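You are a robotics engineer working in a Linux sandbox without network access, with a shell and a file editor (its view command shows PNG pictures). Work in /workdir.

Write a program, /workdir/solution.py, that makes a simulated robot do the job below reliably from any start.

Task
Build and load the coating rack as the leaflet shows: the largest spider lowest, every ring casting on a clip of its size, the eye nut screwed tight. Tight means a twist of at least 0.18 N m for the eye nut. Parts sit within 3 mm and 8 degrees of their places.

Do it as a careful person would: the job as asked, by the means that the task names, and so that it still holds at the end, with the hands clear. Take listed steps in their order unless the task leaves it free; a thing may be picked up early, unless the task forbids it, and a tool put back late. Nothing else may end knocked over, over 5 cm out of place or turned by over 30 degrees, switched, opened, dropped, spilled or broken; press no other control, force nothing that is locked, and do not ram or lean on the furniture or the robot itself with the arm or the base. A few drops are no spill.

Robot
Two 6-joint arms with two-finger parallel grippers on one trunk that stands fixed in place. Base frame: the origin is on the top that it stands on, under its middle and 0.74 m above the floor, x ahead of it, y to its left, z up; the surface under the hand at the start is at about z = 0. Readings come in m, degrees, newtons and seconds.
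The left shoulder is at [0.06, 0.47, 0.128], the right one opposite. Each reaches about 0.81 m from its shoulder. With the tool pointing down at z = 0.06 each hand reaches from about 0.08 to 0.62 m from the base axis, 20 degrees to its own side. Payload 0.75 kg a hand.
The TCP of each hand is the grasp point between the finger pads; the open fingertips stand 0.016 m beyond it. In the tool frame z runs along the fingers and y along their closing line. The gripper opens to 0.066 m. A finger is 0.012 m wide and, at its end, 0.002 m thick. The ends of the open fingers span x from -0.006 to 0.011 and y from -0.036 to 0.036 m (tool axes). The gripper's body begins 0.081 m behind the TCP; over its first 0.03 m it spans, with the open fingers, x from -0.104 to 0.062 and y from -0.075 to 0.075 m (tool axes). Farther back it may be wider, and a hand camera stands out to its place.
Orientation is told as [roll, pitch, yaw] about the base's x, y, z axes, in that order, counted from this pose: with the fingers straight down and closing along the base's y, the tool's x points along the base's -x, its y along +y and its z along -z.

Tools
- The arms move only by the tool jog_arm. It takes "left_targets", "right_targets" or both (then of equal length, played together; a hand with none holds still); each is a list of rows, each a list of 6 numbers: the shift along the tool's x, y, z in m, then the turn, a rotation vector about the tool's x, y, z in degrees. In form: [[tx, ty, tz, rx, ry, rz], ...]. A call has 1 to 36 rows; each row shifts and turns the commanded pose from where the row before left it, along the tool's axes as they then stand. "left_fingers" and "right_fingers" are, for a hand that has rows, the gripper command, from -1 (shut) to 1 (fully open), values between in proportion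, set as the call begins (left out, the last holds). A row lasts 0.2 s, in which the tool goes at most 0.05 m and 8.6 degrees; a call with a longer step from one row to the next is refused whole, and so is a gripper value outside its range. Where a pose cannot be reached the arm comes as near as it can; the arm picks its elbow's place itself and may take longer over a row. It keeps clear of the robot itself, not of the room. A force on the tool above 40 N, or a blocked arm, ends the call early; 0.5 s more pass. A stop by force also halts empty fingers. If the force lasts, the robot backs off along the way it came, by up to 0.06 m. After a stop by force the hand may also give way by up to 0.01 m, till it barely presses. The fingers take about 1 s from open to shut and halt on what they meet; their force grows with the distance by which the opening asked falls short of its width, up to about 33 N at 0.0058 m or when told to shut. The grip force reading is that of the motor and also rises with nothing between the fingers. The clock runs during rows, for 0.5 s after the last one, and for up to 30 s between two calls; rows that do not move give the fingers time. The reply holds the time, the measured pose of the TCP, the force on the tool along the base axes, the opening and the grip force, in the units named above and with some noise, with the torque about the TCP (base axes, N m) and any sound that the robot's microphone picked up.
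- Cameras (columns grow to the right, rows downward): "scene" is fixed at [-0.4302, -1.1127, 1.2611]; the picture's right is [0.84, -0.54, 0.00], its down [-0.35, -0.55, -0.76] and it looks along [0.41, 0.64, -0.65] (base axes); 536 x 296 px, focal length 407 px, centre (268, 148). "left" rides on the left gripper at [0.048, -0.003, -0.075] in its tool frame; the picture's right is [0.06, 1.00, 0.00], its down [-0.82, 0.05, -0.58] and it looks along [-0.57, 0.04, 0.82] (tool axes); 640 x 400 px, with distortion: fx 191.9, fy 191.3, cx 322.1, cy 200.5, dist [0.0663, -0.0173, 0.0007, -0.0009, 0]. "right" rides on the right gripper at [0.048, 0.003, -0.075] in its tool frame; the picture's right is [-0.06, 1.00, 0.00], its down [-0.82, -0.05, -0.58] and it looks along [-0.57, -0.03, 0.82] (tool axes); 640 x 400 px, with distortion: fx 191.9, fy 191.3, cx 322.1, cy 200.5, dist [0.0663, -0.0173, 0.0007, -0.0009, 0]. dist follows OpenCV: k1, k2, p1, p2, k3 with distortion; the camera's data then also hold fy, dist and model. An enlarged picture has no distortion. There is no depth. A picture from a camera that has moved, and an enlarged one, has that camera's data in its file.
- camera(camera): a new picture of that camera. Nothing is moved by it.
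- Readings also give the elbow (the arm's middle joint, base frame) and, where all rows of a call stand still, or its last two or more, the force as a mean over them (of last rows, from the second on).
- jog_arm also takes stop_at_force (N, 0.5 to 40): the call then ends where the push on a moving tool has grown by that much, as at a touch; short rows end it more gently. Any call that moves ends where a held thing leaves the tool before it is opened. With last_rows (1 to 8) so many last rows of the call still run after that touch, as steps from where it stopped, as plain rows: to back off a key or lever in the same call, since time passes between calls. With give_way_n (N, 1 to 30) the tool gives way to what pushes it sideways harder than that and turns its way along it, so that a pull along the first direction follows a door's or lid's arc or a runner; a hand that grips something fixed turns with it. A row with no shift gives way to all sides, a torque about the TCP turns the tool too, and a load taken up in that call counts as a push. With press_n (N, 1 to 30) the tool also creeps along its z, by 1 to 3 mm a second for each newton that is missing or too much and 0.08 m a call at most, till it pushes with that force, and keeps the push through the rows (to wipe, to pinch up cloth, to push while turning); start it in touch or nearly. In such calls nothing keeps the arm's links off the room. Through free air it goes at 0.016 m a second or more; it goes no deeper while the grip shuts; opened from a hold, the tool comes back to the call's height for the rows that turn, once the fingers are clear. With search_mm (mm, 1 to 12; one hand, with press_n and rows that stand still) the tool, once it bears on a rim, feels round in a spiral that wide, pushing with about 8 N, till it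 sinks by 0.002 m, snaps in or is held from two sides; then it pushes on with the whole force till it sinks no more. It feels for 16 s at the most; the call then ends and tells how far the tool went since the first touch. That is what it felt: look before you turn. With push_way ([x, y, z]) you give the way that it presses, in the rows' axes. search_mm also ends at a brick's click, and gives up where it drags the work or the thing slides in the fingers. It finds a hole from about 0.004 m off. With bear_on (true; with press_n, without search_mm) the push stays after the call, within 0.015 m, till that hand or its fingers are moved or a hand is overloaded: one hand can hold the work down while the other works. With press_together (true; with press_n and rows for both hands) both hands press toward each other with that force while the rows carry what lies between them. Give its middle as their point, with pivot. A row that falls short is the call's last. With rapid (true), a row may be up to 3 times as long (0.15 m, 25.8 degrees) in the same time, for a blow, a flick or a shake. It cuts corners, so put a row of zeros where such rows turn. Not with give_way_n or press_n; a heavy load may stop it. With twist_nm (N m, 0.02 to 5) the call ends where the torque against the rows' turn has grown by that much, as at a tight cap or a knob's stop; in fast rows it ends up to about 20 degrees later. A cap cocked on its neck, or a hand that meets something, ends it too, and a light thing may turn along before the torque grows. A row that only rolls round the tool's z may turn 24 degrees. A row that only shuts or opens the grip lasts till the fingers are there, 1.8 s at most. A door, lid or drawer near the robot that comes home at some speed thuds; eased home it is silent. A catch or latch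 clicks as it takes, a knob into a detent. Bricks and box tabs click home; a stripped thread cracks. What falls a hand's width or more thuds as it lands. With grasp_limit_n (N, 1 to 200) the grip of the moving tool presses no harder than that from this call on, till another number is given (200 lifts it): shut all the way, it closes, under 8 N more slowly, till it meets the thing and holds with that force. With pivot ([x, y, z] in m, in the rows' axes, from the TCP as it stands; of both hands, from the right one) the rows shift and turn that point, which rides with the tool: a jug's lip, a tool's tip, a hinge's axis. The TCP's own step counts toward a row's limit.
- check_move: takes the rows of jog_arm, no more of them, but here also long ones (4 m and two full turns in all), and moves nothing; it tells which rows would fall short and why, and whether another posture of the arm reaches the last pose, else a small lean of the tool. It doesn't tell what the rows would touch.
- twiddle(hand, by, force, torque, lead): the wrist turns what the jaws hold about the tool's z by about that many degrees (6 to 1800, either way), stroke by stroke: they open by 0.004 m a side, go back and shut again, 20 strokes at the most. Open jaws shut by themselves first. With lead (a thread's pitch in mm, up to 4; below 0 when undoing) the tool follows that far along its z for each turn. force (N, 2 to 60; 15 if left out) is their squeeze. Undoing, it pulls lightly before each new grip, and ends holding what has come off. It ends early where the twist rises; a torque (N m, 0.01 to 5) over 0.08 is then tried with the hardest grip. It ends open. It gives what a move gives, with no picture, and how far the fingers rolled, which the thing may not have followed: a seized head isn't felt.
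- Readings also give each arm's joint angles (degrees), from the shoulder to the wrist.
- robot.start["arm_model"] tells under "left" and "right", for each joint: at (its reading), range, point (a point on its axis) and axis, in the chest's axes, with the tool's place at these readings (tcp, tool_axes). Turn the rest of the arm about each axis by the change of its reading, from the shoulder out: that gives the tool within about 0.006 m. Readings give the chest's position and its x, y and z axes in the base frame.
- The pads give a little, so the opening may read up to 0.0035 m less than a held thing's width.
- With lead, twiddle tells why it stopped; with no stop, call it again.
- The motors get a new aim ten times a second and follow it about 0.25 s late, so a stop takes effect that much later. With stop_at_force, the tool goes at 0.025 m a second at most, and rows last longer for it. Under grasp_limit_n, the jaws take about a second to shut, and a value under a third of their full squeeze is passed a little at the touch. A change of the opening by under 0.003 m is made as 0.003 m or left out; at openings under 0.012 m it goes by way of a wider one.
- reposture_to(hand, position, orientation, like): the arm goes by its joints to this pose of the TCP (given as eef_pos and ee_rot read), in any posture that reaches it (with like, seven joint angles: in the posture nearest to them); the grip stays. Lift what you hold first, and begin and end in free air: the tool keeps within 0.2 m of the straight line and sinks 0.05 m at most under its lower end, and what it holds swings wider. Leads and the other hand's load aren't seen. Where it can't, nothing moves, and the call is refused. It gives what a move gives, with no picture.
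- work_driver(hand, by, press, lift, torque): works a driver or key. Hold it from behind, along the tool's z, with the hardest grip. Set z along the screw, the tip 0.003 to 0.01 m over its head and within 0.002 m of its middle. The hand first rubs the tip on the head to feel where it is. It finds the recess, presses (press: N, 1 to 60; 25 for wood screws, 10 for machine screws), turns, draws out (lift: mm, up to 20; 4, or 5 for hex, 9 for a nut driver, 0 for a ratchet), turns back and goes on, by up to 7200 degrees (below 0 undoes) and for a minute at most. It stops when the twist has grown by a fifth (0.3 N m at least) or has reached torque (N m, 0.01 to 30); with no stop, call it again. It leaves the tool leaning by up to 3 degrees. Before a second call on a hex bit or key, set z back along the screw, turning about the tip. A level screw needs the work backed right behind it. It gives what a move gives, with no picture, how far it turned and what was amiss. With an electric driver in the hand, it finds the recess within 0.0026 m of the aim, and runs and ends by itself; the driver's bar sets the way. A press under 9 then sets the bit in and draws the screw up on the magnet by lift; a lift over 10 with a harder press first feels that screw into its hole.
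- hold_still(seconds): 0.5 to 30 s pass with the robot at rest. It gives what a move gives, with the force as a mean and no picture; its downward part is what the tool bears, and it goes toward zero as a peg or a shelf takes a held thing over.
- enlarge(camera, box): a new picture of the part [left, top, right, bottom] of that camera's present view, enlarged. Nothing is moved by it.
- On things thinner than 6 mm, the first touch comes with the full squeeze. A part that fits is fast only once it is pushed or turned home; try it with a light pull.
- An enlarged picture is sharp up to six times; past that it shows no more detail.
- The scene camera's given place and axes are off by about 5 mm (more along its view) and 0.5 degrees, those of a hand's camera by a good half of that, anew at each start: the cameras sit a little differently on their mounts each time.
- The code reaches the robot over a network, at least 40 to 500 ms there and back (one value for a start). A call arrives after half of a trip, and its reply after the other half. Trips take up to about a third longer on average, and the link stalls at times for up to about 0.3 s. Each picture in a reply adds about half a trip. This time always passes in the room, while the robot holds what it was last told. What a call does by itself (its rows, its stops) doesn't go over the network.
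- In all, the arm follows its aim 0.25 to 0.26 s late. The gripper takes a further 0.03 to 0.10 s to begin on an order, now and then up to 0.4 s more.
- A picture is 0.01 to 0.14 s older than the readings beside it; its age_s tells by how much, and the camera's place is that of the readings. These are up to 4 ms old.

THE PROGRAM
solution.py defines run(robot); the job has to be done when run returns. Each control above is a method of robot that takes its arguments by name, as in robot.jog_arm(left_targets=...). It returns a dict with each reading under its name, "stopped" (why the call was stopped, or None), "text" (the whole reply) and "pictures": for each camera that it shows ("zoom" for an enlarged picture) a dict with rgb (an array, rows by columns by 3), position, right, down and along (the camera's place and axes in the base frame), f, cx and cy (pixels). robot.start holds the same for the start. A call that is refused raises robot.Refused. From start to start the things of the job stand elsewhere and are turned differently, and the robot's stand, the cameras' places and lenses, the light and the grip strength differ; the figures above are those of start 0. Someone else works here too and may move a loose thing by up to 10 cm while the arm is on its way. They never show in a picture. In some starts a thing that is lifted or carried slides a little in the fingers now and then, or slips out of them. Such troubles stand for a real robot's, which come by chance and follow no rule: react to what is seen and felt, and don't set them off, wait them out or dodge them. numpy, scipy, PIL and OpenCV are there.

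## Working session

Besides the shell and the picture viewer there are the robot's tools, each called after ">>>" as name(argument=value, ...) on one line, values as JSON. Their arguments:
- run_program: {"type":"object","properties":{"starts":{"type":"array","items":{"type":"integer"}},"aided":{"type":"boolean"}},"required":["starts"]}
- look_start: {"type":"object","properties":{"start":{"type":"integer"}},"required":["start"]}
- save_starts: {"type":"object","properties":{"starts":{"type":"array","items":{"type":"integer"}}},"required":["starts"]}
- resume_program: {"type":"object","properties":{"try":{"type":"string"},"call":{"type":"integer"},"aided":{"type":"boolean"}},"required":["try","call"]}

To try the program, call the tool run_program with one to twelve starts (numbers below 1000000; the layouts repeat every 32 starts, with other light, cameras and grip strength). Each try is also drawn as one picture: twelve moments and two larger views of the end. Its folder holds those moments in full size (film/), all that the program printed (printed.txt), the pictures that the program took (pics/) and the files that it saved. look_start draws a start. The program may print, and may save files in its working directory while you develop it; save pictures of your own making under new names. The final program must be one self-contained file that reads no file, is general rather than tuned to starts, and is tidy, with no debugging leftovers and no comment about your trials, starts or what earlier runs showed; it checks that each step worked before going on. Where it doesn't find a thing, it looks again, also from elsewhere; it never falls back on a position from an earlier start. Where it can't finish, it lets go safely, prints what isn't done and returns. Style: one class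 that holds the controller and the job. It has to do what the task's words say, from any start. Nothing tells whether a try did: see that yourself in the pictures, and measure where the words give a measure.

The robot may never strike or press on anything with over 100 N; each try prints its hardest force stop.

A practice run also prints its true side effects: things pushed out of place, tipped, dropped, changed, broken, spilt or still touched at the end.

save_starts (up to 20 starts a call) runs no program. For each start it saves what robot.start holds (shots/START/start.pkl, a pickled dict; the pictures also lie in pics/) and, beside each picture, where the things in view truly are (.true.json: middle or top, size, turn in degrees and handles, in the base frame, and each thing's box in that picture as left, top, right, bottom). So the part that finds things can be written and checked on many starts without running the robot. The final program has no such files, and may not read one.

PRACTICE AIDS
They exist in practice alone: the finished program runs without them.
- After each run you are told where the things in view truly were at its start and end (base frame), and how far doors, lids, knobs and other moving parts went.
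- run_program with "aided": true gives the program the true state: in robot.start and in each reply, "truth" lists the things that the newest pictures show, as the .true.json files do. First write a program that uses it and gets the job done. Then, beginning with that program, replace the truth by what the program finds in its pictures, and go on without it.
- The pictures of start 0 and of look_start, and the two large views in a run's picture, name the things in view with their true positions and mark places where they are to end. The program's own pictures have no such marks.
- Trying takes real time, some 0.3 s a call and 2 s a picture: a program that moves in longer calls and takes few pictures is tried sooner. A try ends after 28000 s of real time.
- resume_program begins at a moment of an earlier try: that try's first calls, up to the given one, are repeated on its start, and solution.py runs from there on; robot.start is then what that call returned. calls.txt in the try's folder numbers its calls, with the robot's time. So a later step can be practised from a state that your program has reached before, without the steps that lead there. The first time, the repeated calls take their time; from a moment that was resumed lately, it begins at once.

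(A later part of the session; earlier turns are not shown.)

```bash
cd /workdir; cat src/a_geom.py src/b_shapes.py
```

```text
"""Builds and loads the coating rack with two arms and their hand cameras.

Every thing is found by fitting its known outline to edges in the pictures. The joint and
camera errors are calibrated on the stand and the tray first. Each part is then measured
before the grip, in the fingers, and again where it ends.
"""
import itertools
from types import SimpleNamespace

import cv2
import numpy as np
from numpy.linalg import inv, norm
from scipy.ndimage import gaussian_filter1d, grey_closing, maximum_filter
from scipy.spatial.distance import cdist
from scipy.spatial.transform import Rotation

MM = 1e-3
DEG = np.pi / 180
X, Y, Z = np.eye(3)


# ---------------------------------------------------------------- poses (4 x 4 matrices)

def shift(x=0.0, y=0.0, z=0.0):
    pose = np.eye(4)
    pose[:3, 3] = x, y, z
    return pose


def turn(axis, angle):
    pose = np.eye(4)
    pose[:3, :3] = cv2.Rodrigues(np.asarray(axis, float) * angle)[0]
    return pose


def from_twist(twist):
    return shift(*twist[:3]) @ turn(twist[3:], 1.0)


def to_twist(pose):
    return np.r_[pose[:3, 3], Rotation.from_matrix(pose[:3, :3]).as_rotvec()]


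def from_axes(position, axes):
    pose = shift(*position)
    pose[:3, :3] = Rotation.from_matrix(np.transpose(axes)).as_matrix()
    return pose


def flat(x, y, yaw=0.0, z=0.0):
    return shift(x, y, z) @ turn(Z, yaw)


def yaw_of(pose):
    return np.arctan2(pose[1, 0], pose[0, 0])


def carried(pose, points):
    return points @ pose[:3, :3].T + pose[:3, 3]


def unit(vectors):
    return vectors / np.maximum(norm(vectors, axis=-1, keepdims=True), 1e-12)


def apart(a, b):
    """Distance between two poses, seen from above."""
    return norm(a[:2, 3] - b[:2, 3])


# ---------------------------------------------------------------- the arms

HANDS = ('left', 'right')
OTHER = {'left': 'right', 'right': 'left'}
SENSE = {'left': -1, 'right': 1}
SHOULDER = {'left': np.array([0.06, 0.47, 0.128]), 'right': np.array([0.06, -0.47, 0.128])}
UPPER_ARM, FOREARM, HAND_LENGTH = np.array([0.0595, 0, 0.3]), 0.3, 0.1998
ELBOW_HEEL, LONGEST_REACH = np.array([-0.01, 0, 0.3]), 0.597
JOINT_LOW = np.array([-120, -95, 15, -150, 12, -168]) * DEG
JOINT_HIGH = np.array([120, 66, 168, 150, 121, 168]) * DEG
DOWN = turn(Y, np.pi)
FULL_OPENING = 0.066
FINGERTIP = 0.0165
FINGERTIP_CORNERS = np.array([(-0.0025, 0, FINGERTIP), (0.0085, 0, FINGERTIP)])
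PAD = np.array([0.003, 0, 0.0115])
MOUNT = {hand: from_axes((0.0475, 0.0028 * s, -0.0753),
                         [(-0.0597 * s, 0.9982, 0), (-0.8168, -0.0489 * s, -0.5748),
                          (-0.5738, -0.0343 * s, 0.8183)]) for hand, s in SENSE.items()}
# Boxes round the gripper in mm (x, |y|, z from and to); the first four ride on a finger.
GRIPPER_BOXES = MM * np.array([
    (-3, 9, 0, 5, 9, 16.5), (-8, 12, 0, 10, -2, 9), (-18, 20, 0, 20, -24, -2),
    (-29, 33, 0, 27, -72, -24), (-25, 25, 0, 79, -102, -70), (20, 65, 0, 11, -94, -67),
    (-120, -20, 0, 25, -140, -89), (-38, 38, 0, 38, -228, -100)])
GAP_WORTH = np.array([3, 2.5, 1.5, 1.2, 1, 1, 1, 1])


def chain(hand, q):
    """The tool's pose, and a point on each joint's axis with that axis' direction."""
    s = SENSE[hand]
    links = (SHOULDER[hand], 0 * Z, UPPER_ARM, FOREARM * Z, 0 * Z, 0 * Z)
    pose, points, axes = np.eye(4), [], []
    for link, axis, angle in zip(links, (s * Z, Y, Y, s * Z, Y, s * Z), q):
        pose = pose @ shift(*link) @ turn(axis, angle)
        points.append(pose[:3, 3])
        axes.append(pose[:3, :3] @ axis)
    return pose @ shift(z=HAND_LENGTH), np.array(points), np.array(axes)


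def jacobian(hand, q, point=None):
    pose, points, axes = chain(hand, q)
    point = pose[:3, 3] if point is None else point
    return np.hstack([np.cross(axes, point - points), axes]).T


def gravity_levers(hand, q):
    return -jacobian(hand, q, carried(chain(hand, q)[0], -0.13 * Z))[2]


def wrist_of(hand, pose):
    return pose[:3, 3] - HAND_LENGTH * pose[:3, 2] - SHOULDER[hand]


def solve_joints(hand, pose):
    """Joint angles with the elbow up; a pose beyond reach gives the stretched arm."""
    wrist, upper = wrist_of(hand, pose), norm(UPPER_ARM)
    out, length = norm(wrist[:2]), norm(wrist)
    bend = np.arccos(min(1.0, (upper ** 2 + length ** 2 - FOREARM ** 2) / (2 * upper * length)))
    first = np.arctan2(out, wrist[2]) - bend
    second = np.arctan2(out - upper * np.sin(first), wrist[2] - upper * np.cos(first))
    first -= np.arctan2(UPPER_ARM[0], UPPER_ARM[2])
    bearing = np.arctan2(wrist[1], wrist[0])
    rest = turn(Y, -second) @ turn(Z, -bearing) @ pose
    s = SENSE[hand]
    return np.array([s * bearing, first, second - first, s * np.arctan2(rest[1, 2], rest[0, 2]),
                     np.arccos(np.clip(rest[2, 2], -1, 1)), s * np.arctan2(rest[2, 1], -rest[2, 0])])


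def reach_left(hand, pose):
    """How far (m, with 1 degree as 1 mm) a pose lies within the arm's limits."""
    spare = LONGEST_REACH - norm(wrist_of(hand, pose))
    if spare < 0:
        return spare
    q = solve_joints(hand, pose)
    return min(spare, np.min(np.minimum(q - JOINT_LOW, JOINT_HIGH - q)) / DEG * MM)


def leaned(hand, pose):
    """The pose, leaning toward the shoulder just as far as the arm needs to get there."""
    across = unit(np.cross(pose[:3, 3] - SHOULDER[hand], Z))
    place = shift(*pose[:3, 3])
    for _ in range(40):
        if norm(wrist_of(hand, pose)) <= LONGEST_REACH:
            break
        pose = place @ turn(across, 2 * DEG) @ inv(place) @ pose
    return pose


def facing(eye, target, yaw):
    """The tool's pose that puts the camera at `eye` with `target` in the clear part of its view."""
    pose = turn(Z, yaw) @ DOWN
    have, want = pose[:3, :3] @ unit(np.array([-.14, 0, 1])), unit(np.subtract(target, eye))
    axis = np.cross(have, want)
    swing = turn(unit(axis), np.arctan2(norm(axis), have @ want))
    return shift(*eye) @ swing @ pose @ shift(-MOUNT['left'][0, 3], 0, -MOUNT['left'][2, 3])


def room_around(hand, pose, opening, balls):
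    """The gap between the gripper and arm and these balls, and under the gripper's body."""
    boxes = GRIPPER_BOXES.copy()
    boxes[:4, 2:4] += opening / 2
    local = carried(inv(pose), balls[:, :3])
    local[:, 1] = np.abs(local[:, 1])
    near = norm(local, axis=1) < .28 + balls[:, 3]
    outside = np.maximum(boxes[:, 0::2] - local[near, None], local[near, None] - boxes[:, 1::2])
    gaps = (norm(np.maximum(outside, 0), axis=2) - balls[near, 3:]) * GAP_WORTH
    q = solve_joints(hand, pose)
    elbow, wrist = chain(hand, q)[1][2:4]
    heel = SHOULDER[hand] + carried(turn(Z, SENSE[hand] * q[0]) @ turn(Y, q[1]), ELBOW_HEEL)
    arm = cdist(np.vstack([heel, np.linspace(elbow, wrist, 8)]), balls[:, :3]) - balls[:, 3] - .04
    body = boxes[3:].copy()
    body[:, 2] = -body[:, 3]
    floor = pose[2, 3] + np.minimum(body[:, 0::2] * pose[2, :3], body[:, 1::2] * pose[2, :3]).sum(1)
    return min(gaps.min(initial=1.0), arm.min(), floor.min())


# ---------------------------------------------------------------- shapes of the things (mm)
# An outline is a table of samples: place, direction along the edge, direction outward, the
# rounded box section there (half width, half height, radius) and the weights of red, green,
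# blue and the blue-to-red ratio under which the thing is brighter than what lies around it.

GREEN, BRASS, WHITE, BLUE = (-.7, 1, -.3, 0), (.5, .5, -1, 0), (0, 0, 1, 0), (-.8, 0, .4, 0)
DARK, LIGHT, BRIGHT_STEEL = (-.33, -.33, -.34, 0), (.33, .33, .34, 0), (-.7, 0, 1.4, 0)
MIRROR = (0, 0, 0, 1)
SHARP = (0, 0, 0)
TO_METRES = np.repeat([MM, 1, 1, MM, 1], (3, 3, 3, 3, 4))
FLANGE_TOP, POST_TOP, STUD_TOP = 0.018, 0.126, 0.148
TRAY_FLOOR, RING_ON_TRAY, RING_ON_ARM = 0.008, 0.020, 0.002
TRAY_HALF = np.array([0.112, 0.135])
# size: reach of the spider's arms, place of its clips, turn of its hole; the half length and
# half width of the ring's hole and the ring's wall
SIZES = {'large': (104.4, 75, 0, 19, 8.1, 8.1), 'medium': (87, 62, 45, 15.7, 7.1, 7),
         'small': (70, 50, 0, 12, 6.1, 5.9)}
# Half of a ring's outer edge: shares of the hole's half length and half width, plus walls.
RING_EDGE = np.array([(0, -1, 0, -.94), (1, -1, .3, -.89), (1, -1, .95, -.55), (1, -1, 1, 0),
                      (1, 1, .81, .2), (1, 1, .64, .75), (1, 1, .1, 1.2), (.55, 1, 0, 1.38),
                      (0, 1, 0, 1.43)])
NUT = SimpleNamespace(radius=11.4, barrel=14.3, eye=29.5, eye_radius=14.3, wire=3.9)


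def samples(places, along, outward, section, colour):
    parts = (places, along, outward, section, colour)
    return np.hstack([np.broadcast_to(part, (len(places), np.shape(part)[-1])) for part in parts])


def line(start, end, outward, section, colour, count):
    start, way = np.array(start, float), np.subtract(end, start)
    along = unit(way)
    outward = unit(outward - along * (along @ outward))
    places = start + np.outer((np.arange(count) + .5) / count, way)
    return samples(places, along, outward, section, colour)


def bar(start, end, across, section, colour, count):
    return np.vstack([line(start, end, side * across, section, colour, count) for side in (1, -1)])


def circle(radius, z, side, section, colour, count, first=0, last=360):
    angles = (first + (np.arange(count) + .5) / count * (last - first)) * DEG
    out = np.c_[np.cos(angles), np.sin(angles), 0 * angles]
    return samples(out * radius + z * Z, np.cross(Z, out), out * side, section, colour)


def cylinder(radius, height, colour, count, first=0, last=360):
    return circle(radius - 1, height / 2, 1, (1, height / 2, .4), colour, count, first, last)


def moved(edges, pose):
    rotation = pose[:3, :3].T
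    return np.hstack([carried(pose, edges[:, :3]), edges[:, 3:6] @ rotation,
                      edges[:, 6:9] @ rotation, edges[:, 9:]])


def around(edges, count):
    return np.vstack([moved(edges, turn(Z, 2 * np.pi * k / count)) for k in range(count)])


def beads(start, end, radius):
    """Balls (x, y, z, radius) in a row: the body of a thing, for sight lines and clearance."""
    count = 1 + int(np.ceil(norm(np.subtract(end, start)) / radius))
    return np.c_[np.linspace(start, end, count), np.full(count, radius)]


def hoop(radius, z, ball):
    out = circle(radius, z, 1, SHARP, WHITE, int(2 * np.pi * radius / ball) + 1)[:, :3]
    return np.c_[out, np.full(len(out), ball)]


def moved_balls(balls, pose):
    return np.c_[carried(pose, balls[:, :3]), balls[:, 3]]


def grasps(point, width, yaws, tilts=range(-45, 46, 9), cost=0.0, frame=np.eye(4), spare=14):
    """Poses of the tool with its pads at this point, turned and then tilted about their closing line."""
    return [SimpleNamespace(
        pose=shift(*np.multiply(point, MM)) @ frame @ turn(Z, yaw * DEG) @ turn(Y, tilt * DEG) @ DOWN @ shift(*-PAD),
        width=width * MM, opening=min((width + spare) * MM, FULL_OPENING), cost=cost + (tilt / 40) ** 2)
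        for yaw in yaws for tilt in tilts]


def shape(edges, balls, colour, blob, symmetry, grasps=(), height=0, step=3, rest=np.eye(4)):
    """blob: radius and height of the patch by which the thing is first noticed; symmetry: the
    turns that leave it the same (0: any); step: the first search's grid; rest: how it lies."""
    edges = np.vstack(edges) * TO_METRES
    return SimpleNamespace(edges=edges, balls=np.vstack(balls) * MM, colour=np.array(colour),
                           blob=np.array(blob) * MM, symmetry=symmetry, grasps=grasps,
                           height=height * MM, rest=rest, step=step * MM,
                           radius=norm(edges[:, :3] - height * MM / 2 * Z, axis=1).max())


def spider_shape(tip, clip, hole_turn, half_length, half_width, _):
    section, z = (.745 * half_width, .7, .4), 1.9
    long, wide = .9 * half_length - 4.25, half_width - 3.3
    hole = line((5.3, -4, 19.7), (5.3, 4, 19.7), -X, SHARP, LIGHT, 3)
    arm = np.vstack([
        bar((16, 0, z), (clip - long - 9, 0, z), Y, section, GREEN, 7),
        bar((tip - 5, 0, z), (tip - 1, 0, z), Y, section, GREEN, 2),
        line((tip - 1, -3, z), (tip - 1, 3, z), X, (1, .7, .4), GREEN, 3),
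        bar((clip - long + 1, 0, 14.9), (clip + long - 1, 0, 14.9), Y, (wide, .2, 0), WHITE, 3),
        bar((clip, -2.5, 14.9), (clip, 2.5, 14.9), X, (long, .2, 0), WHITE, 2),
        cylinder(12.25, 20, GREEN, 4, 33, 57), moved(hole, turn(Z, hole_turn * DEG))])
    body = np.vstack([beads((16, 0, z), (tip - 4, 0, z), 4),
                      beads((clip - long, 0, 10), (clip + long, 0, 10), 4.5)])
    balls = [moved_balls(body, turn(Z, k * np.pi / 2)) for k in range(4)] + [(0, 0, 10, 12.3)]
    return shape([around(arm, 4)], balls, GREEN, (13, 12), 4,
                 grasps((0, 0, 12.5), 24, range(0, 360, 15)), 20)


def ring_shape(half_length, half_width, wall):
    """Its origin lies under the middle of the hole; the bulged side is toward +y."""
    hole = np.array([half_length, half_width])
    outer = np.c_[RING_EDGE[:, :2] * hole + RING_EDGE[:, 2:] * wall, np.full(len(RING_EDGE), 2.5)]
    inner = np.c_[np.array([(0, 1), (1, 1), (1, -1), (0, -1)]) * hole, np.full(4, 3.2)]
    edges = []
    for points, half in ((outer, 2.5), (inner, .8)):
        for start, end in zip(points, points[1:]):
            out, count = unit(np.cross(end - start, Z)), int(norm(end - start) / 3.5) + 1
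            for mirror in ((1, 1, 1), (-1, 1, 1)):
                edges.append(line((start - half * out) * mirror, (end - half * out) * mirror,
                                  out * mirror, (half,) * 3, WHITE, count))
    a, b = hole + wall / 2
    corners = [(a, -b, 2.5), (a, b + 1, 2.5), (-a, b + 1, 2.5), (-a, -b, 2.5), (a, -b, 2.5)]
    balls = [beads(p, q, wall / 2) for p, q in zip(corners, corners[1:])]
    by_sides = grasps((0, .245 * wall, 2.7), np.ptp(outer[:, 1]), (0, 180), range(-50, 51, 5))
    by_ends = grasps((0, 0, 2.7), 2 * (half_length + wall), (90, 270), range(-40, 41, 10), 3)
    by_wall = [grasp for side, thick in ((-1, .94 * wall), (1, 1.43 * wall)) for grasp in grasps(
        (0, side * (half_width + thick / 2), 2.7), thick, (0, 180), range(-30, 31, 15), 4, spare=8)]
    return shape(edges, balls, WHITE, (.8 * a, 3), 1, by_sides + by_ends + by_wall, 5, step=2)


def nut_shape(lying):
    """Its eye stands in the plane of x and z. Only the faces that mirror the ceiling show."""
    upright = shift(z=NUT.eye) @ turn(X, np.pi / 2)
    band, up, arc = (3.4, shift(y=.6), (20, -25, 205)) if lying else (3, shift(z=2), (12, 48, 132))
    edges = [moved(circle(NUT.eye_radius, 0, side, (band,) * 3, MIRROR, *arc), up @ upright)
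             for side in (1, -1)]
    balls = [moved_balls(hoop(NUT.eye_radius, 0, NUT.wire), upright), hoop(5.5, 5.5, 6), hoop(4.5, 12, 6)]
    if not lying:
        edges.append(circle(NUT.radius - .2, NUT.barrel, 1, SHARP, MIRROR, 28))
        return shape(edges, balls, MIRROR, (13, 25), 2, grasps((0, 0, 8), 22, (0, 180)), 48, 1.5)
    base = circle(NUT.radius, .4, 1, SHARP, MIRROR, 8, 35, 145)
    base[:, 6:9] = -Z
    edges += [base, bar(1.5 * Z + Y, (NUT.barrel - 1) * Z + Y, X, (NUT.radius - 1,) * 3, MIRROR, 4)]
    across = grasps((0, 1.2, NUT.eye), 2 * (NUT.eye_radius + NUT.wire), (0, 180), range(-44, 45, 4),
                    frame=turn(X, -102.5 * DEG) @ turn(Z, np.pi / 2))
    for roll, tilt in itertools.product(range(-30, 31, 15), range(-140, -85, 13)):
        across += grasps((0, 0, 6), 22, (0, 180), (0,), 2 + (roll / 40) ** 2 + ((tilt + 102) / 40) ** 2,
                         turn(Z, roll * DEG) @ turn(X, tilt * DEG) @ turn(Z, np.pi / 2))
    return shape(edges, balls, MIRROR, (17, 12), 1, across, 48, 1.6,
                 shift(0, 24 * MM, 13.6 * MM) @ turn(X, 102.5 * DEG))


def leaflet_shape():
    lean = np.array([148, 0, 257])
    edges = [line((0, -205, 0), (0, 205, 0), -X, SHARP, WHITE, 24)]
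    edges += [line(210 * side, 210 * side + .4 * lean, side, SHARP, WHITE, 8) for side in (Y, -Y)]
    rows = [share * lean + 12 * unit(np.cross(Y, lean)) for share in np.linspace(.03, .97, 15)]
    rows += [(185 - 37 * share, 0, 257 * share) for share in np.linspace(.04, .9, 10)]
    balls = [beads(row - 200 * Y, row + 200 * Y, 14) for row in np.array(rows)]
    return shape(edges, balls, WHITE, (0, 0), 1, step=10)


def tray_shape():
    section = (1, 3, .5)
    sides = np.vstack([line((110.9, -125, 3), (110.9, 125, 3), X, section, BLUE, 16),
                       line((-102, 133.9, 3), (102, 133.9, 3), Y, section, BLUE, 16)])
    floor = [beads((x, -127, -8), (x, 127, -8), 12) for x in np.linspace(-104, 104, 11)]
    ribs = [beads((-95, y, 14.5), (95, y, 14.5), 6.5) for y in (-99, -33, 33, 99)]
    return shape([around(sides, 2)], floor + ribs, BLUE, (120, 6), 2, step=10)


def finger_edges(opening):
    corners = np.array([(-2.5, 0, 16.5), (8.3, 0, 16.5), (7.45, 2.1, 16.1), (-17.9, 4.1, -24.8),
                        (12.63, 14.66, -11.8)]) + opening / MM / 2 * Y
    edges = []
    for side in (1, -1):
        back, front, outer, up_back, up_outer = corners * (1, side, 1)
        edges += [line(back + X, front - X, np.array([0, -side, .3]), SHARP, DARK, 6),
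                  line(back - Z, up_back, np.array([-.3, -side, 0]), SHARP, DARK, 12),
                  line(outer - Z, up_outer, np.array([1, 0, .5]), SHARP, DARK, 12)]
    return np.vstack(edges) * TO_METRES


POST_BALLS = [beads((0, 0, 22), (0, 0, 122), 7), beads((0, 0, 130), (0, 0, 144), 4)]
SHAPES = {
    'stand': shape([circle(64, 5.2, 1, (2, 5.2, 1), DARK, 56), circle(13.9, 16.5, 1, SHARP, LIGHT, 16),
                    bar((0, 0, 135), (0, 0, 144), X, (3.9, 3.9, 3.9), BRIGHT_STEEL, 5)],
                   POST_BALLS + [hoop(58, 3, 8), hoop(42, 1, 9)], DARK, (66, 10), 0, step=6),
    'post': shape([around(line((5, -4, 16.3), (5, 4, 16.3), X, SHARP, DARK, 8), 4),
                   bar((0, 0, 17), (0, 0, 26), X, (5, 5, 0), DARK, 8),
                   circle(13.9, 16, 1, SHARP, LIGHT, 24)],
                  [beads((0, 0, 22), (0, 0, 122), 5.5)], DARK, (0, 0), 4, step=.6),
    'spacer': shape([circle(11.9, 15.8, 1, SHARP, WHITE, 28), circle(7.5, 15.3, -1, SHARP, WHITE, 20)],
                    [hoop(7, 5, 5), hoop(7.5, 11.5, 4.5)], BRIGHT_STEEL, (12, 14), 0,
                    grasps((0, 0, 9.5), 23, range(0, 360, 30)), 16, step=1.5),
    'collar': shape([cylinder(13.9, 9.8, BRASS, 32), circle(6.5, 9, -1, SHARP, BRASS, 16)],
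                    [hoop(9.3, 5, 4.8)], BRASS, (14, 7), 0, grasps((0, 0, 6.5), 27, range(0, 360, 30)), 10, step=2),
    'nut': nut_shape(False), 'lying nut': nut_shape(True), 'leaflet': leaflet_shape(), 'tray': tray_shape(),
    **{size + ' spider': spider_shape(*sizes) for size, sizes in SIZES.items()},
    **{size + ' ring': ring_shape(*sizes[3:]) for size, sizes in SIZES.items()}}
SPIDERS = tuple(size + ' spider' for size in SIZES)
RINGS = tuple(size + ' ring' for size in SIZES)
NUTS = ('nut', 'lying nut')
PARTS = SPIDERS + RINGS + NUTS + ('spacer', 'collar')
# The nut's edges are soft, and show best in pixels of this size.
NUT_PIXEL = .6 * MM
# A nut that is let go with this much lean falls onto its base.
NEARLY_UPRIGHT = shift(z=3 * MM) @ turn(X, 15 * DEG)
# The room that the loaded rack will take.
RACK_ROOM = MM * np.vstack([hoop(SIZES[size][0] - 14, 42 + 36 * tier, 14) for tier, size in enumerate(SIZES)])
MAST = np.vstack([beads((0, 0, 0), (0, 0, .06), .055), beads((0, 0, .06), (-.02, 0, .4), .035)])
# The room's walls, just beyond the table's far and left edges, as huge balls placed from the stand.
WALLS = np.array([(100.43, 0, 0, 100), (0, 100.72, 0, 100)])
```

```bash
cd /workdir; cat src/c_vision.py src/d_motion.py
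```

```text
# ---------------------------------------------------------------- fitting outlines to pictures

def project(picture, points):
    """Pixels of points that are given in the camera's frame."""
    depth = np.maximum(points[..., 2], 1e-3)
    x, y = points[..., 0] / depth, points[..., 1] / depth
    k1, k2, p1, p2 = picture.get('dist', np.zeros(4))[:4]
    r2 = np.minimum(x * x + y * y, 4.5)
    gain = 1 + k1 * r2 + k2 * r2 * r2
    u = x * gain + 2 * p1 * x * y + p2 * (r2 + 2 * x * x)
    v = y * gain + 2 * p2 * x * y + p1 * (r2 + 2 * y * y)
    return np.stack([u * picture['f'] + picture['cx'] - .5,
                     v * picture.get('fy', picture['f']) + picture['cy'] - .5], -1)


def channels(rgb):
    """Red, green, blue, and the ratio of blue to red, which shadows leave alone."""
    rgb = rgb.astype(np.float32)
    return np.dstack([rgb, 150 * np.log((rgb[..., 2] + 10) / (rgb[..., 0] + 10))])


def shrunk(picture, scale):
    rgb = cv2.resize(picture['rgb'], None, fx=scale, fy=scale, interpolation=cv2.INTER_AREA)
    lens = {key: picture[key] * scale for key in ('f', 'fy', 'cx', 'cy') if key in picture}
    return dict(picture, rgb=rgb, image=channels(rgb), **lens)


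def paled(picture):
    """The picture with paleness in place of blue: it shows grey things well even in deep shade."""
    image = picture['image'].copy()
    image[..., 2] = 75 * np.log(image[..., 2] + 10) - 1.5 * np.abs(image[..., 3])
    return dict(picture, image=image)


def pixels_at(image, uv):
    return cv2.remap(image, uv.astype(np.float32), None, cv2.INTER_LINEAR,
                     borderMode=cv2.BORDER_REPLICATE)


def in_frame(picture, uv, border=4):
    rows, columns = picture['rgb'].shape[:2]
    return np.all((uv > border) & (uv < (columns - 1 - border, rows - 1 - border)), axis=-1)


def silhouette(edges, eye):
    """The point of each section that a sight line grazes, and the outward normal there."""
    centre, along, out = edges[:, :3], edges[:, 3:6], edges[:, 6:9]
    wide, high, radius = edges[:, 9:10], edges[:, 10:11], edges[:, 11:12]
    up = np.cross(along, out)
    points = centre
    for _ in range(2):
        normal = unit(np.cross(along, points - eye))
        normal *= np.where(np.sum(normal * out, 1, keepdims=True) < 0, -1, 1)
        corner = np.sign(np.sum(normal * up, 1, keepdims=True))
        points = centre + out * (wide - radius) + up * (high - radius) * corner + normal * radius
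    return points, normal


def edge_pixels(picture, seen, edges):
    """For a thing at `seen` in the camera's frame: its outline in space and in the picture."""
    points, normal = silhouette(edges, inv(seen)[:3, 3])
    uv = project(picture, carried(seen, points))
    along = unit(project(picture, carried(seen, points + 1e-5 * edges[:, 3:6])) - uv)
    outward = (project(picture, carried(seen, points + 1e-5 * normal)) - uv) / 1e-5
    across = along[:, ::-1] * (-1, 1)
    scale = np.sum(across * outward, 1)
    return SimpleNamespace(points=points, normal=normal, uv=uv, along=along,
                           across=across * np.sign(scale)[:, None], scale=np.abs(scale) + 1e-6)


def behind_balls(points, eye, balls):
    sight = points - eye
    length = norm(sight, axis=1, keepdims=True)
    centres = balls[:, :3] - eye
    depth = sight / length @ centres.T
    miss = np.sum(centres ** 2, 1) - depth ** 2
    return np.any((miss < balls[:, 3] ** 2) & (depth < length - balls[:, 3]) & (depth > 0), axis=1)


def behind_fingers(points, eye, opening):
    """Points and eye in the tool's frame; the sight lines are judged where they pass the tips."""
    rise = points[..., 2:] - eye[2]
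    tips = eye + (points - eye) * (FINGERTIP - eye[2]) / np.maximum(rise, 1e-3)
    x, beyond = tips[..., 0], np.abs(tips[..., 1]) - opening / 2
    inner = beyond > -1.5 * MM + np.maximum(0, -2.5 * MM - x) * (4.5 * opening + .05)
    outer = x < np.maximum(-1 * MM, 10 * MM - beyond * .25)
    between = (np.abs(points[..., 1]) < opening / 2 - MM) & (points[..., 2] < FINGERTIP)
    return inner & outer & ~between | (rise[..., 0] < 5 * MM)


def nearest_edges(picture, outline, colours, reach):
    """How far outward (m) the picture's edge lies from each sample, and whether there is one."""
    span = np.maximum(reach * outline.scale, 1.5)[:, None]
    half = min(np.ceil(np.median(span) * 1.5), 90) + 3
    steps = np.arange(-half, half + .1, .5)
    grid = outline.uv[:, None] + outline.across[:, None] * steps[:, None]
    rgb = sum(pixels_at(picture['image'], grid + side * outline.along[:, None]) for side in (-1, 0, 1))
    change = gaussian_filter1d(rgb, 1.8, axis=1, order=1) / -1.5
    slope = np.einsum('nmc,nc->nm', change, colours)
    peak = (slope[:, 1:-1] >= slope[:, :-2]) & (slope[:, 1:-1] > slope[:, 2:])
    weight = peak * np.minimum(slope[:, 1:-1], 20 + .2 * slope[:, 1:-1])
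    best = np.argmax(weight * np.exp(-(steps[1:-1] / span) ** 2), axis=1) + 1
    before, at, after = (slope[np.arange(len(best)), best + k] for k in (-1, 0, 1))
    offset = steps[best] + .25 * (before - after) / np.minimum(before - 2 * at + after, -1e-6)
    return offset / outline.scale, (at > 2.5) & (np.abs(offset) < 1.3 * span[:, 0])


def fit_outline(picture, seen, edges, prior, reach, tolerance=.6 * MM):
    """Refines `seen`. prior: the information matrix of a twist from it, in the thing's axes."""
    start = seen
    for width in np.geomspace(reach, tolerance, 5):
        outline = edge_pixels(picture, seen, edges)
        offset, found = nearest_edges(picture, outline, edges[:, 12:], width)
        rows = np.hstack([outline.normal, np.cross(outline.points, outline.normal)])
        noise = np.hypot(.3 / outline.scale, .12 * MM)
        gone, step = to_twist(inv(start) @ seen), np.zeros(6)
        for spread in (1, .5, .3, .3):
            scale = np.maximum(spread * width, noise)
            weight = found / noise ** 2 / (1 + ((offset - rows @ step) / scale) ** 2) ** 2 / 3
            information = rows.T * weight @ rows
            pull = rows.T @ (weight * offset)
            step = np.linalg.solve(information + prior, pull - prior @ gone)
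        seen = seen @ from_twist(step)
    good = found & (np.abs(offset - rows @ step) < np.maximum(tolerance, .8 / outline.scale))
    return SimpleNamespace(seen=seen, information=information, pull=pull - information @ step,
                           count=int(good.sum()), share=good.mean(), good=good, outline=outline)


def best_on_grid(picture, camera, edges, pose, centre, radius, yaws, step):
    """The pose, slid over the table and turned about `centre`, whose outline best meets edges."""
    blur = max(.7, .55 * step * picture['f'] / norm(camera[:3, 3] - pose[:3, 3]))
    shrink = min(1.0, 1.5 / blur)
    image = cv2.resize(picture['image'], None, fx=shrink, fy=shrink, interpolation=cv2.INTER_AREA)
    image = cv2.GaussianBlur(image, (0, 0), blur * shrink)
    dv, du = (slope * 2.5 * blur * shrink for slope in np.gradient(image, axis=(0, 1)))
    ticks = np.arange(-round(radius / step), round(radius / step) + 1) * step
    slides = np.array([(x, y, 0) for x in ticks for y in ticks if np.hypot(x, y) < radius + step])
    best = (-np.inf, pose)
    for yaw in yaws:
        turned = shift(*centre) @ turn(Z, yaw) @ shift(*-centre) @ pose
        seen = inv(camera) @ turned
        outline = edge_pixels(picture, seen, edges)
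        uv = project(picture, carried(seen, outline.points)[:, None] + slides @ camera[:3, :3])
        small = (uv + .5) * shrink - .5
        across = outline.across[:, None]
        slope = pixels_at(du, small) * across[..., :1] + pixels_at(dv, small) * across[..., 1:]
        contrast = -np.einsum('nmc,nc->nm', slope, edges[:, 12:])
        score = np.sum((np.tanh(contrast / 18) + contrast / 250) * in_frame(picture, uv), axis=0)
        if score.max() > best[0]:
            best = (score.max(), shift(*slides[score.argmax()]) @ turned)
    return best[1]


# ---------------------------------------------------------------- the controller and the job

# Spread of the joints' offsets, of their sag and of the camera's seat, and of one look's noise.
ERROR_SPREAD = np.r_[np.array([1, 1.5, 1.5, 3, 3, 3]) * DEG, .001, .02, .03, .15, .15, .001,
                     .003, .003, .004, .01, .01, .01]
LOOK_NOISE = np.repeat([.25 * MM, .08 * DEG], 3)
FINGER_NOISE = np.repeat([.15 * MM, .4 * DEG], 3)
# How far a thing may be from where it is expected: shifts and turns about the room's axes.
ROUGHLY = np.array([.02, .02, .015, .07, .07, .3])
LOOSELY = np.array([.03, .03, .0007, .01, .01, .5])
RESTING = np.array([.01, .01, .0015, .006, .006, .3])
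LEANING = np.array([.01, .01, .002, .25, .25, .3])
ON_TABLE = np.array([.01, .01, .0001, .002, .002, .3])
ON_POST = np.array([.002, .002, .0015, .02, .02, .2])
IN_FINGERS = np.array([.003, .003, .002, .05, .05, .05])
HOVER, OVER_CLIP, ENTRY = 0.035, 0.03, STUD_TOP + 0.012
# How a fallen ring may lie: the height of its middle above the floor there, and its lean.
FALLEN = ([(height * MM, X, 0) for height in (2.5, 8.5, 14.5, 20)]
          + [(10 * MM, axis, lean * DEG) for axis in (X, Y) for lean in (-25, 25)]
          + [(14 * MM, X, lean * DEG) for lean in (-55, 55)])
RELAY_COST, SPIDER_PLAY = 3.0, 2 * DEG
# Small shifts and turns that free a part which catches on the post.
WIGGLES = [np.eye(4)] + [flat(x * MM, y * MM, yaw * DEG) for x, y, yaw in (
    (2, 0, 4), (0, 2, -4), (-2, 0, 4), (0, -2, -4), (0, 0, 0))]
# The nut: how high its base stands when it meets the thread, the thread's pitch, how far the
# wrist turns either way, and the twist (N m) to reach, with a margin over the 0.18 asked.
THREAD_START, PITCH, WRIST_RANGE, TIGHT = STUD_TOP - 0.0075, 1.25 * MM, 160 * DEG, 0.25
ON_EYE = shift(z=0.04) @ DOWN
STOCK = {('tray',): 1, RINGS: 12, SPIDERS: 3, ('collar',): 1, ('spacer',): 3, NUTS: 1}
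RINGS_BY_SIZE = {(kind,): 4 for kind in RINGS}
SEARCH_PLACES = {
    'left': ((.28, .28), (.18, .15), (.42, .40), (.30, .0), (.45, .1), (.15, .4), (.3, .6)),
    'right': ((.30, -.15), (.47, -.35), (.18, -.42), (.62, -.28), (.46, .0), (.33, -.5), (.15, -.1),
              (.55, -.6), (.3, .1))}


class RackBuilder:
    """Drives both arms, keeps track of the things on the table and does the job.

    A step that fails raises RuntimeError; the step above it tries again or gives up.
    """

    def __init__(self, robot):
        self.robot = robot
        self.reply = robot.start
        self.aim = {hand: self.reading(hand) for hand in HANDS}
        self.aim_unsure = dict.fromkeys(HANDS, True)
        self.lag_learned = {hand: np.zeros((3, 6)) for hand in HANDS}
        self.errors = {hand: np.zeros(18) for hand in HANDS}
        self.lens = {hand: robot.start['pictures'][hand] for hand in HANDS}
        self.told_mount = {hand: inv(self.reading(hand)) @ self.told_camera(self.lens[hand])
                           for hand in HANDS}
        self.held = dict.fromkeys(HANDS)
        self.stand, self.things, self.sightings = None, [], []
        self.last_seen, self.failed_ways = [], []
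        self.nut_tight = False
        self.random = np.random.default_rng(1)

    # ------------------------------------------------------------ where the arms are

    def reading(self, hand):
        pose = shift(*self.reply[hand + '_eef_pos'])
        pose[:3, :3] = Rotation.from_euler('xyz', self.reply[hand + '_ee_rot'], degrees=True).as_matrix()
        return pose @ DOWN

    @staticmethod
    def told_camera(picture):
        return from_axes(picture['position'], [picture[axis] for axis in ('right', 'down', 'along')])

    def joints(self, hand):
        return solve_joints(hand, self.reading(hand))

    def joint_errors(self, hand, q):
        return self.errors[hand][:6] + self.errors[hand][6:12] * gravity_levers(hand, q)

    def tool(self, hand, q=None):
        """Where the tool truly is at these (or the present) joint readings."""
        q = self.joints(hand) if q is None else q
        return chain(hand, q + self.joint_errors(hand, q))[0]

    def joints_for(self, hand, pose):
        q = solve_joints(hand, leaned(hand, pose))
        return np.clip(q - self.joint_errors(hand, q - self.joint_errors(hand, q)), JOINT_LOW, JOINT_HIGH)

    def mount(self, hand):
        return MOUNT[hand] @ from_twist(self.errors[hand][12:])

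    def opening(self, hand):
        return self.reply[hand + '_gripper_width']

    def bearing(self, hand):
        """Whether the hand presses on something, beyond what the joints' friction feigns."""
        return self.reply[hand + '_wrist_force'][2] > 10

    # ------------------------------------------------------------ moving

    def lag(self, hand, q, way):
        """Command minus reading while each joint slides `way` (-1, 1), or rests mid-play (0)."""
        out = norm(wrist_of(hand, chain(hand, q)[0])[:2])
        level = np.sin(q[1] + q[2])
        low = np.array([-.12, .39 - 4.85 * out, -.8 * level, -.13, -.16, -.12]) * DEG
        high = np.array([.12, .34 - 1.55 * out, -.1 * level, .13, .16, .12]) * DEG
        low, high = low + self.lag_learned[hand][-1], high + self.lag_learned[hand][1]
        return (high + low) / 2 + way * (high - low) / 2

    def drive(self, hand, commands, pace=1.0, rest=3, **options):
        """Sends the arm through these joint commands; False if something stopped it."""
        rows = []
        for q in commands:
            target = chain(hand, q)[0]
            way = to_twist(inv(self.aim[hand]) @ target)
            count = int(max(norm(way[:3]) / .035, norm(way[3:]) / (7.5 * DEG)) / pace) + 1
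            for left in range(count, 0, -1):
                step = to_twist(inv(self.aim[hand]) @ target) / left
                self.aim[hand] = self.aim[hand] @ from_twist(step)
                rows.append(np.r_[step[:3], step[3:] / DEG].tolist())
        rows += [[0.0] * 6] * rest
        for first in range(0, len(rows), 36):
            self.reply = self.robot.jog_arm(**{hand + '_targets': rows[first:first + 36]}, **options)
            if self.reply['stopped'] or 'out of reach' in self.reply['text']:
                self.lose_aim(hand)
                return False
        return True

    def lose_aim(self, hand):
        q = self.joints(hand)
        self.aim[hand] = chain(hand, q + self.lag(hand, q, 0))[0]
        self.aim_unsure[hand] = True

    def aim_at(self, hand, q):
        """Gives the arm a joint command close to its present one. Unlike rows, this is absolute."""
        aim = chain(hand, q)[0]
        try:
            self.reply = self.robot.reposture_to(
                hand=hand, position=aim[:3, 3].tolist(), like=(np.insert(q, 2, 0) / DEG).tolist(),
                orientation=Rotation.from_matrix((aim @ DOWN)[:3, :3]).as_euler('xyz', True).tolist())
        except self.robot.Refused:
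            return self.drive(hand, [q])
        self.aim[hand], self.aim_unsure[hand] = aim, False
        if self.reply['stopped']:
            self.lose_aim(hand)
        return not self.reply['stopped']

    def follow(self, hand, path, **options):
        """Takes the joint readings along this path, with the friction's lag made up for."""
        path = [self.joints(hand)] + list(path)
        ways = [np.clip((b - a) / (.1 * DEG), -1, 1) for a, b in zip(path, path[1:])]
        commands = [q + self.lag(hand, q, way) for q, way in zip(path, ways[:1] + ways)]
        return self.drive(hand, commands, **options)

    def straight(self, hand, start, goal, step=.02):
        way = to_twist(inv(start) @ goal)
        count = int(max(norm(way[:3]) / step, norm(way[3:]) / (6 * DEG))) + 1
        return [self.joints_for(hand, start @ from_twist(way * k / count)) for k in range(1, count + 1)]

    def glide(self, hand, goal, pace=.4, **options):
        return self.follow(hand, self.straight(hand, self.tool(hand), goal, .03 * pace), pace=pace,
                           **options)

    def rise(self, hand, height, pace=.5):
        return self.glide(hand, shift(z=height) @ self.tool(hand), pace)

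    def settle(self, hand, goal, within=.5 * MM, tries=8):
        """Nudges the joints that are off, and learns their play, until the tool is at the goal."""
        wanted, extra = self.joints_for(hand, goal), np.zeros((3, 6))
        effect = jacobian(hand, wanted) * np.array([1, 1, .7, .07, .07, .07])[:, None]
        damped = np.linalg.solve(effect.T @ effect + .02 ** 2 * np.eye(6), effect.T @ effect)
        for count in range(tries):
            q = self.joints(hand)
            if norm(effect @ (wanted - q)) < within * (1 + count / 8):
                return True
            if self.bearing(hand):
                return False
            step = damped @ (wanted - q)
            way = np.sign(step).astype(int) * (norm(effect, axis=0) * np.abs(step) > .4 * within)
            target = q + step * np.abs(way)
            if not self.aim_at(hand, target + self.lag(hand, q, way) + extra[way, range(6)]):
                return False
            short = np.clip(target - self.joints(hand), -.3 * DEG, .3 * DEG)
            for side in (-1, 1):
                extra[side] += .3 * short * (way == side)
                learned = self.lag_learned[hand][side] + .2 * short * (way == side)
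                self.lag_learned[hand][side] = np.clip(learned, -.8 * DEG, .8 * DEG)
        if norm(effect @ (wanted - self.joints(hand))) < 3 * within:
            return True
        self.lag_learned[hand] /= 2
        return False

    def obstacles(self, *besides):
        walls = [WALLS + (*self.stand.pose[:3, 3], 0)] if self.stand else []
        return np.vstack([MAST] + walls + [moved_balls(thing.shape.balls, thing.pose)
                                           for thing in self.all_but(*besides, *self.held.values())])

    def room_to_pass(self, hand, pose, balls):
        gap = room_around(hand, pose, self.opening(hand), balls)
        thing = self.held[hand]
        if thing:
            load = moved_balls(thing.shape.balls, pose @ thing.grip)
            gap = min(gap, np.min(cdist(load[:, :3], balls[:, :3]) - balls[:, 3] - load[:, 3:]))
        return gap

    def travel(self, hand, goal):
        """Up, across at the lowest height that clears everything known, and down to the goal."""
        if self.aim_unsure[hand] and self.tool(hand)[2, 3] > .06:
            self.aim_at(hand, solve_joints(hand, self.aim[hand]))
        start, balls, best = self.tool(hand), self.obstacles(), (-np.inf, None)
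        for swing_delay, height in itertools.product((1, .4, 2.5), (.07, .12, .17, .21, .25, .3, .35)):
            ends = [shift(z=max(0, height - end[2, 3])) @ end for end in (start, goal)]
            up, down = self.straight(hand, start, ends[0]), self.straight(hand, goal, ends[1])[::-1]
            count = int(np.abs((down[0] - up[-1]) * (1.8, 1.8, 1.3, 1, 1, 1)).max() / (7 * DEG)) + 2
            shares = np.linspace(0, 1, 2 * count - 1)[:, None] ** (swing_delay, 1, 1, 1, 1, 1)
            across = up[-1] + shares * (down[0] - up[-1])
            poses = [self.tool(hand, q) for q in across]
            gap = min(min(self.room_to_pass(hand, pose, balls), pose[2, 3] - .03) for pose in poses)
            if gap > best[0] + MM:
                best = (gap, up + list(across[2::2]) + down[1:] + [self.joints_for(hand, goal)])
            if gap > .02:
                break
        if not self.follow(hand, best[1], rest=4):
            raise RuntimeError(f'the {hand} arm was stopped on its way')

    def park(self, hand):
        goal = flat(.25, SHOULDER[hand][1], z=.27) @ DOWN
        if norm(self.tool(hand)[:3, 3] - goal[:3, 3]) > .05:
            self.travel(hand, goal)

    def set_fingers(self, hand, opening, **options):
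        command = float(np.clip(2 * opening / FULL_OPENING - 1, -1, 1))
        self.drive(hand, [], rest=2, **{hand + '_fingers': command}, **options)
```

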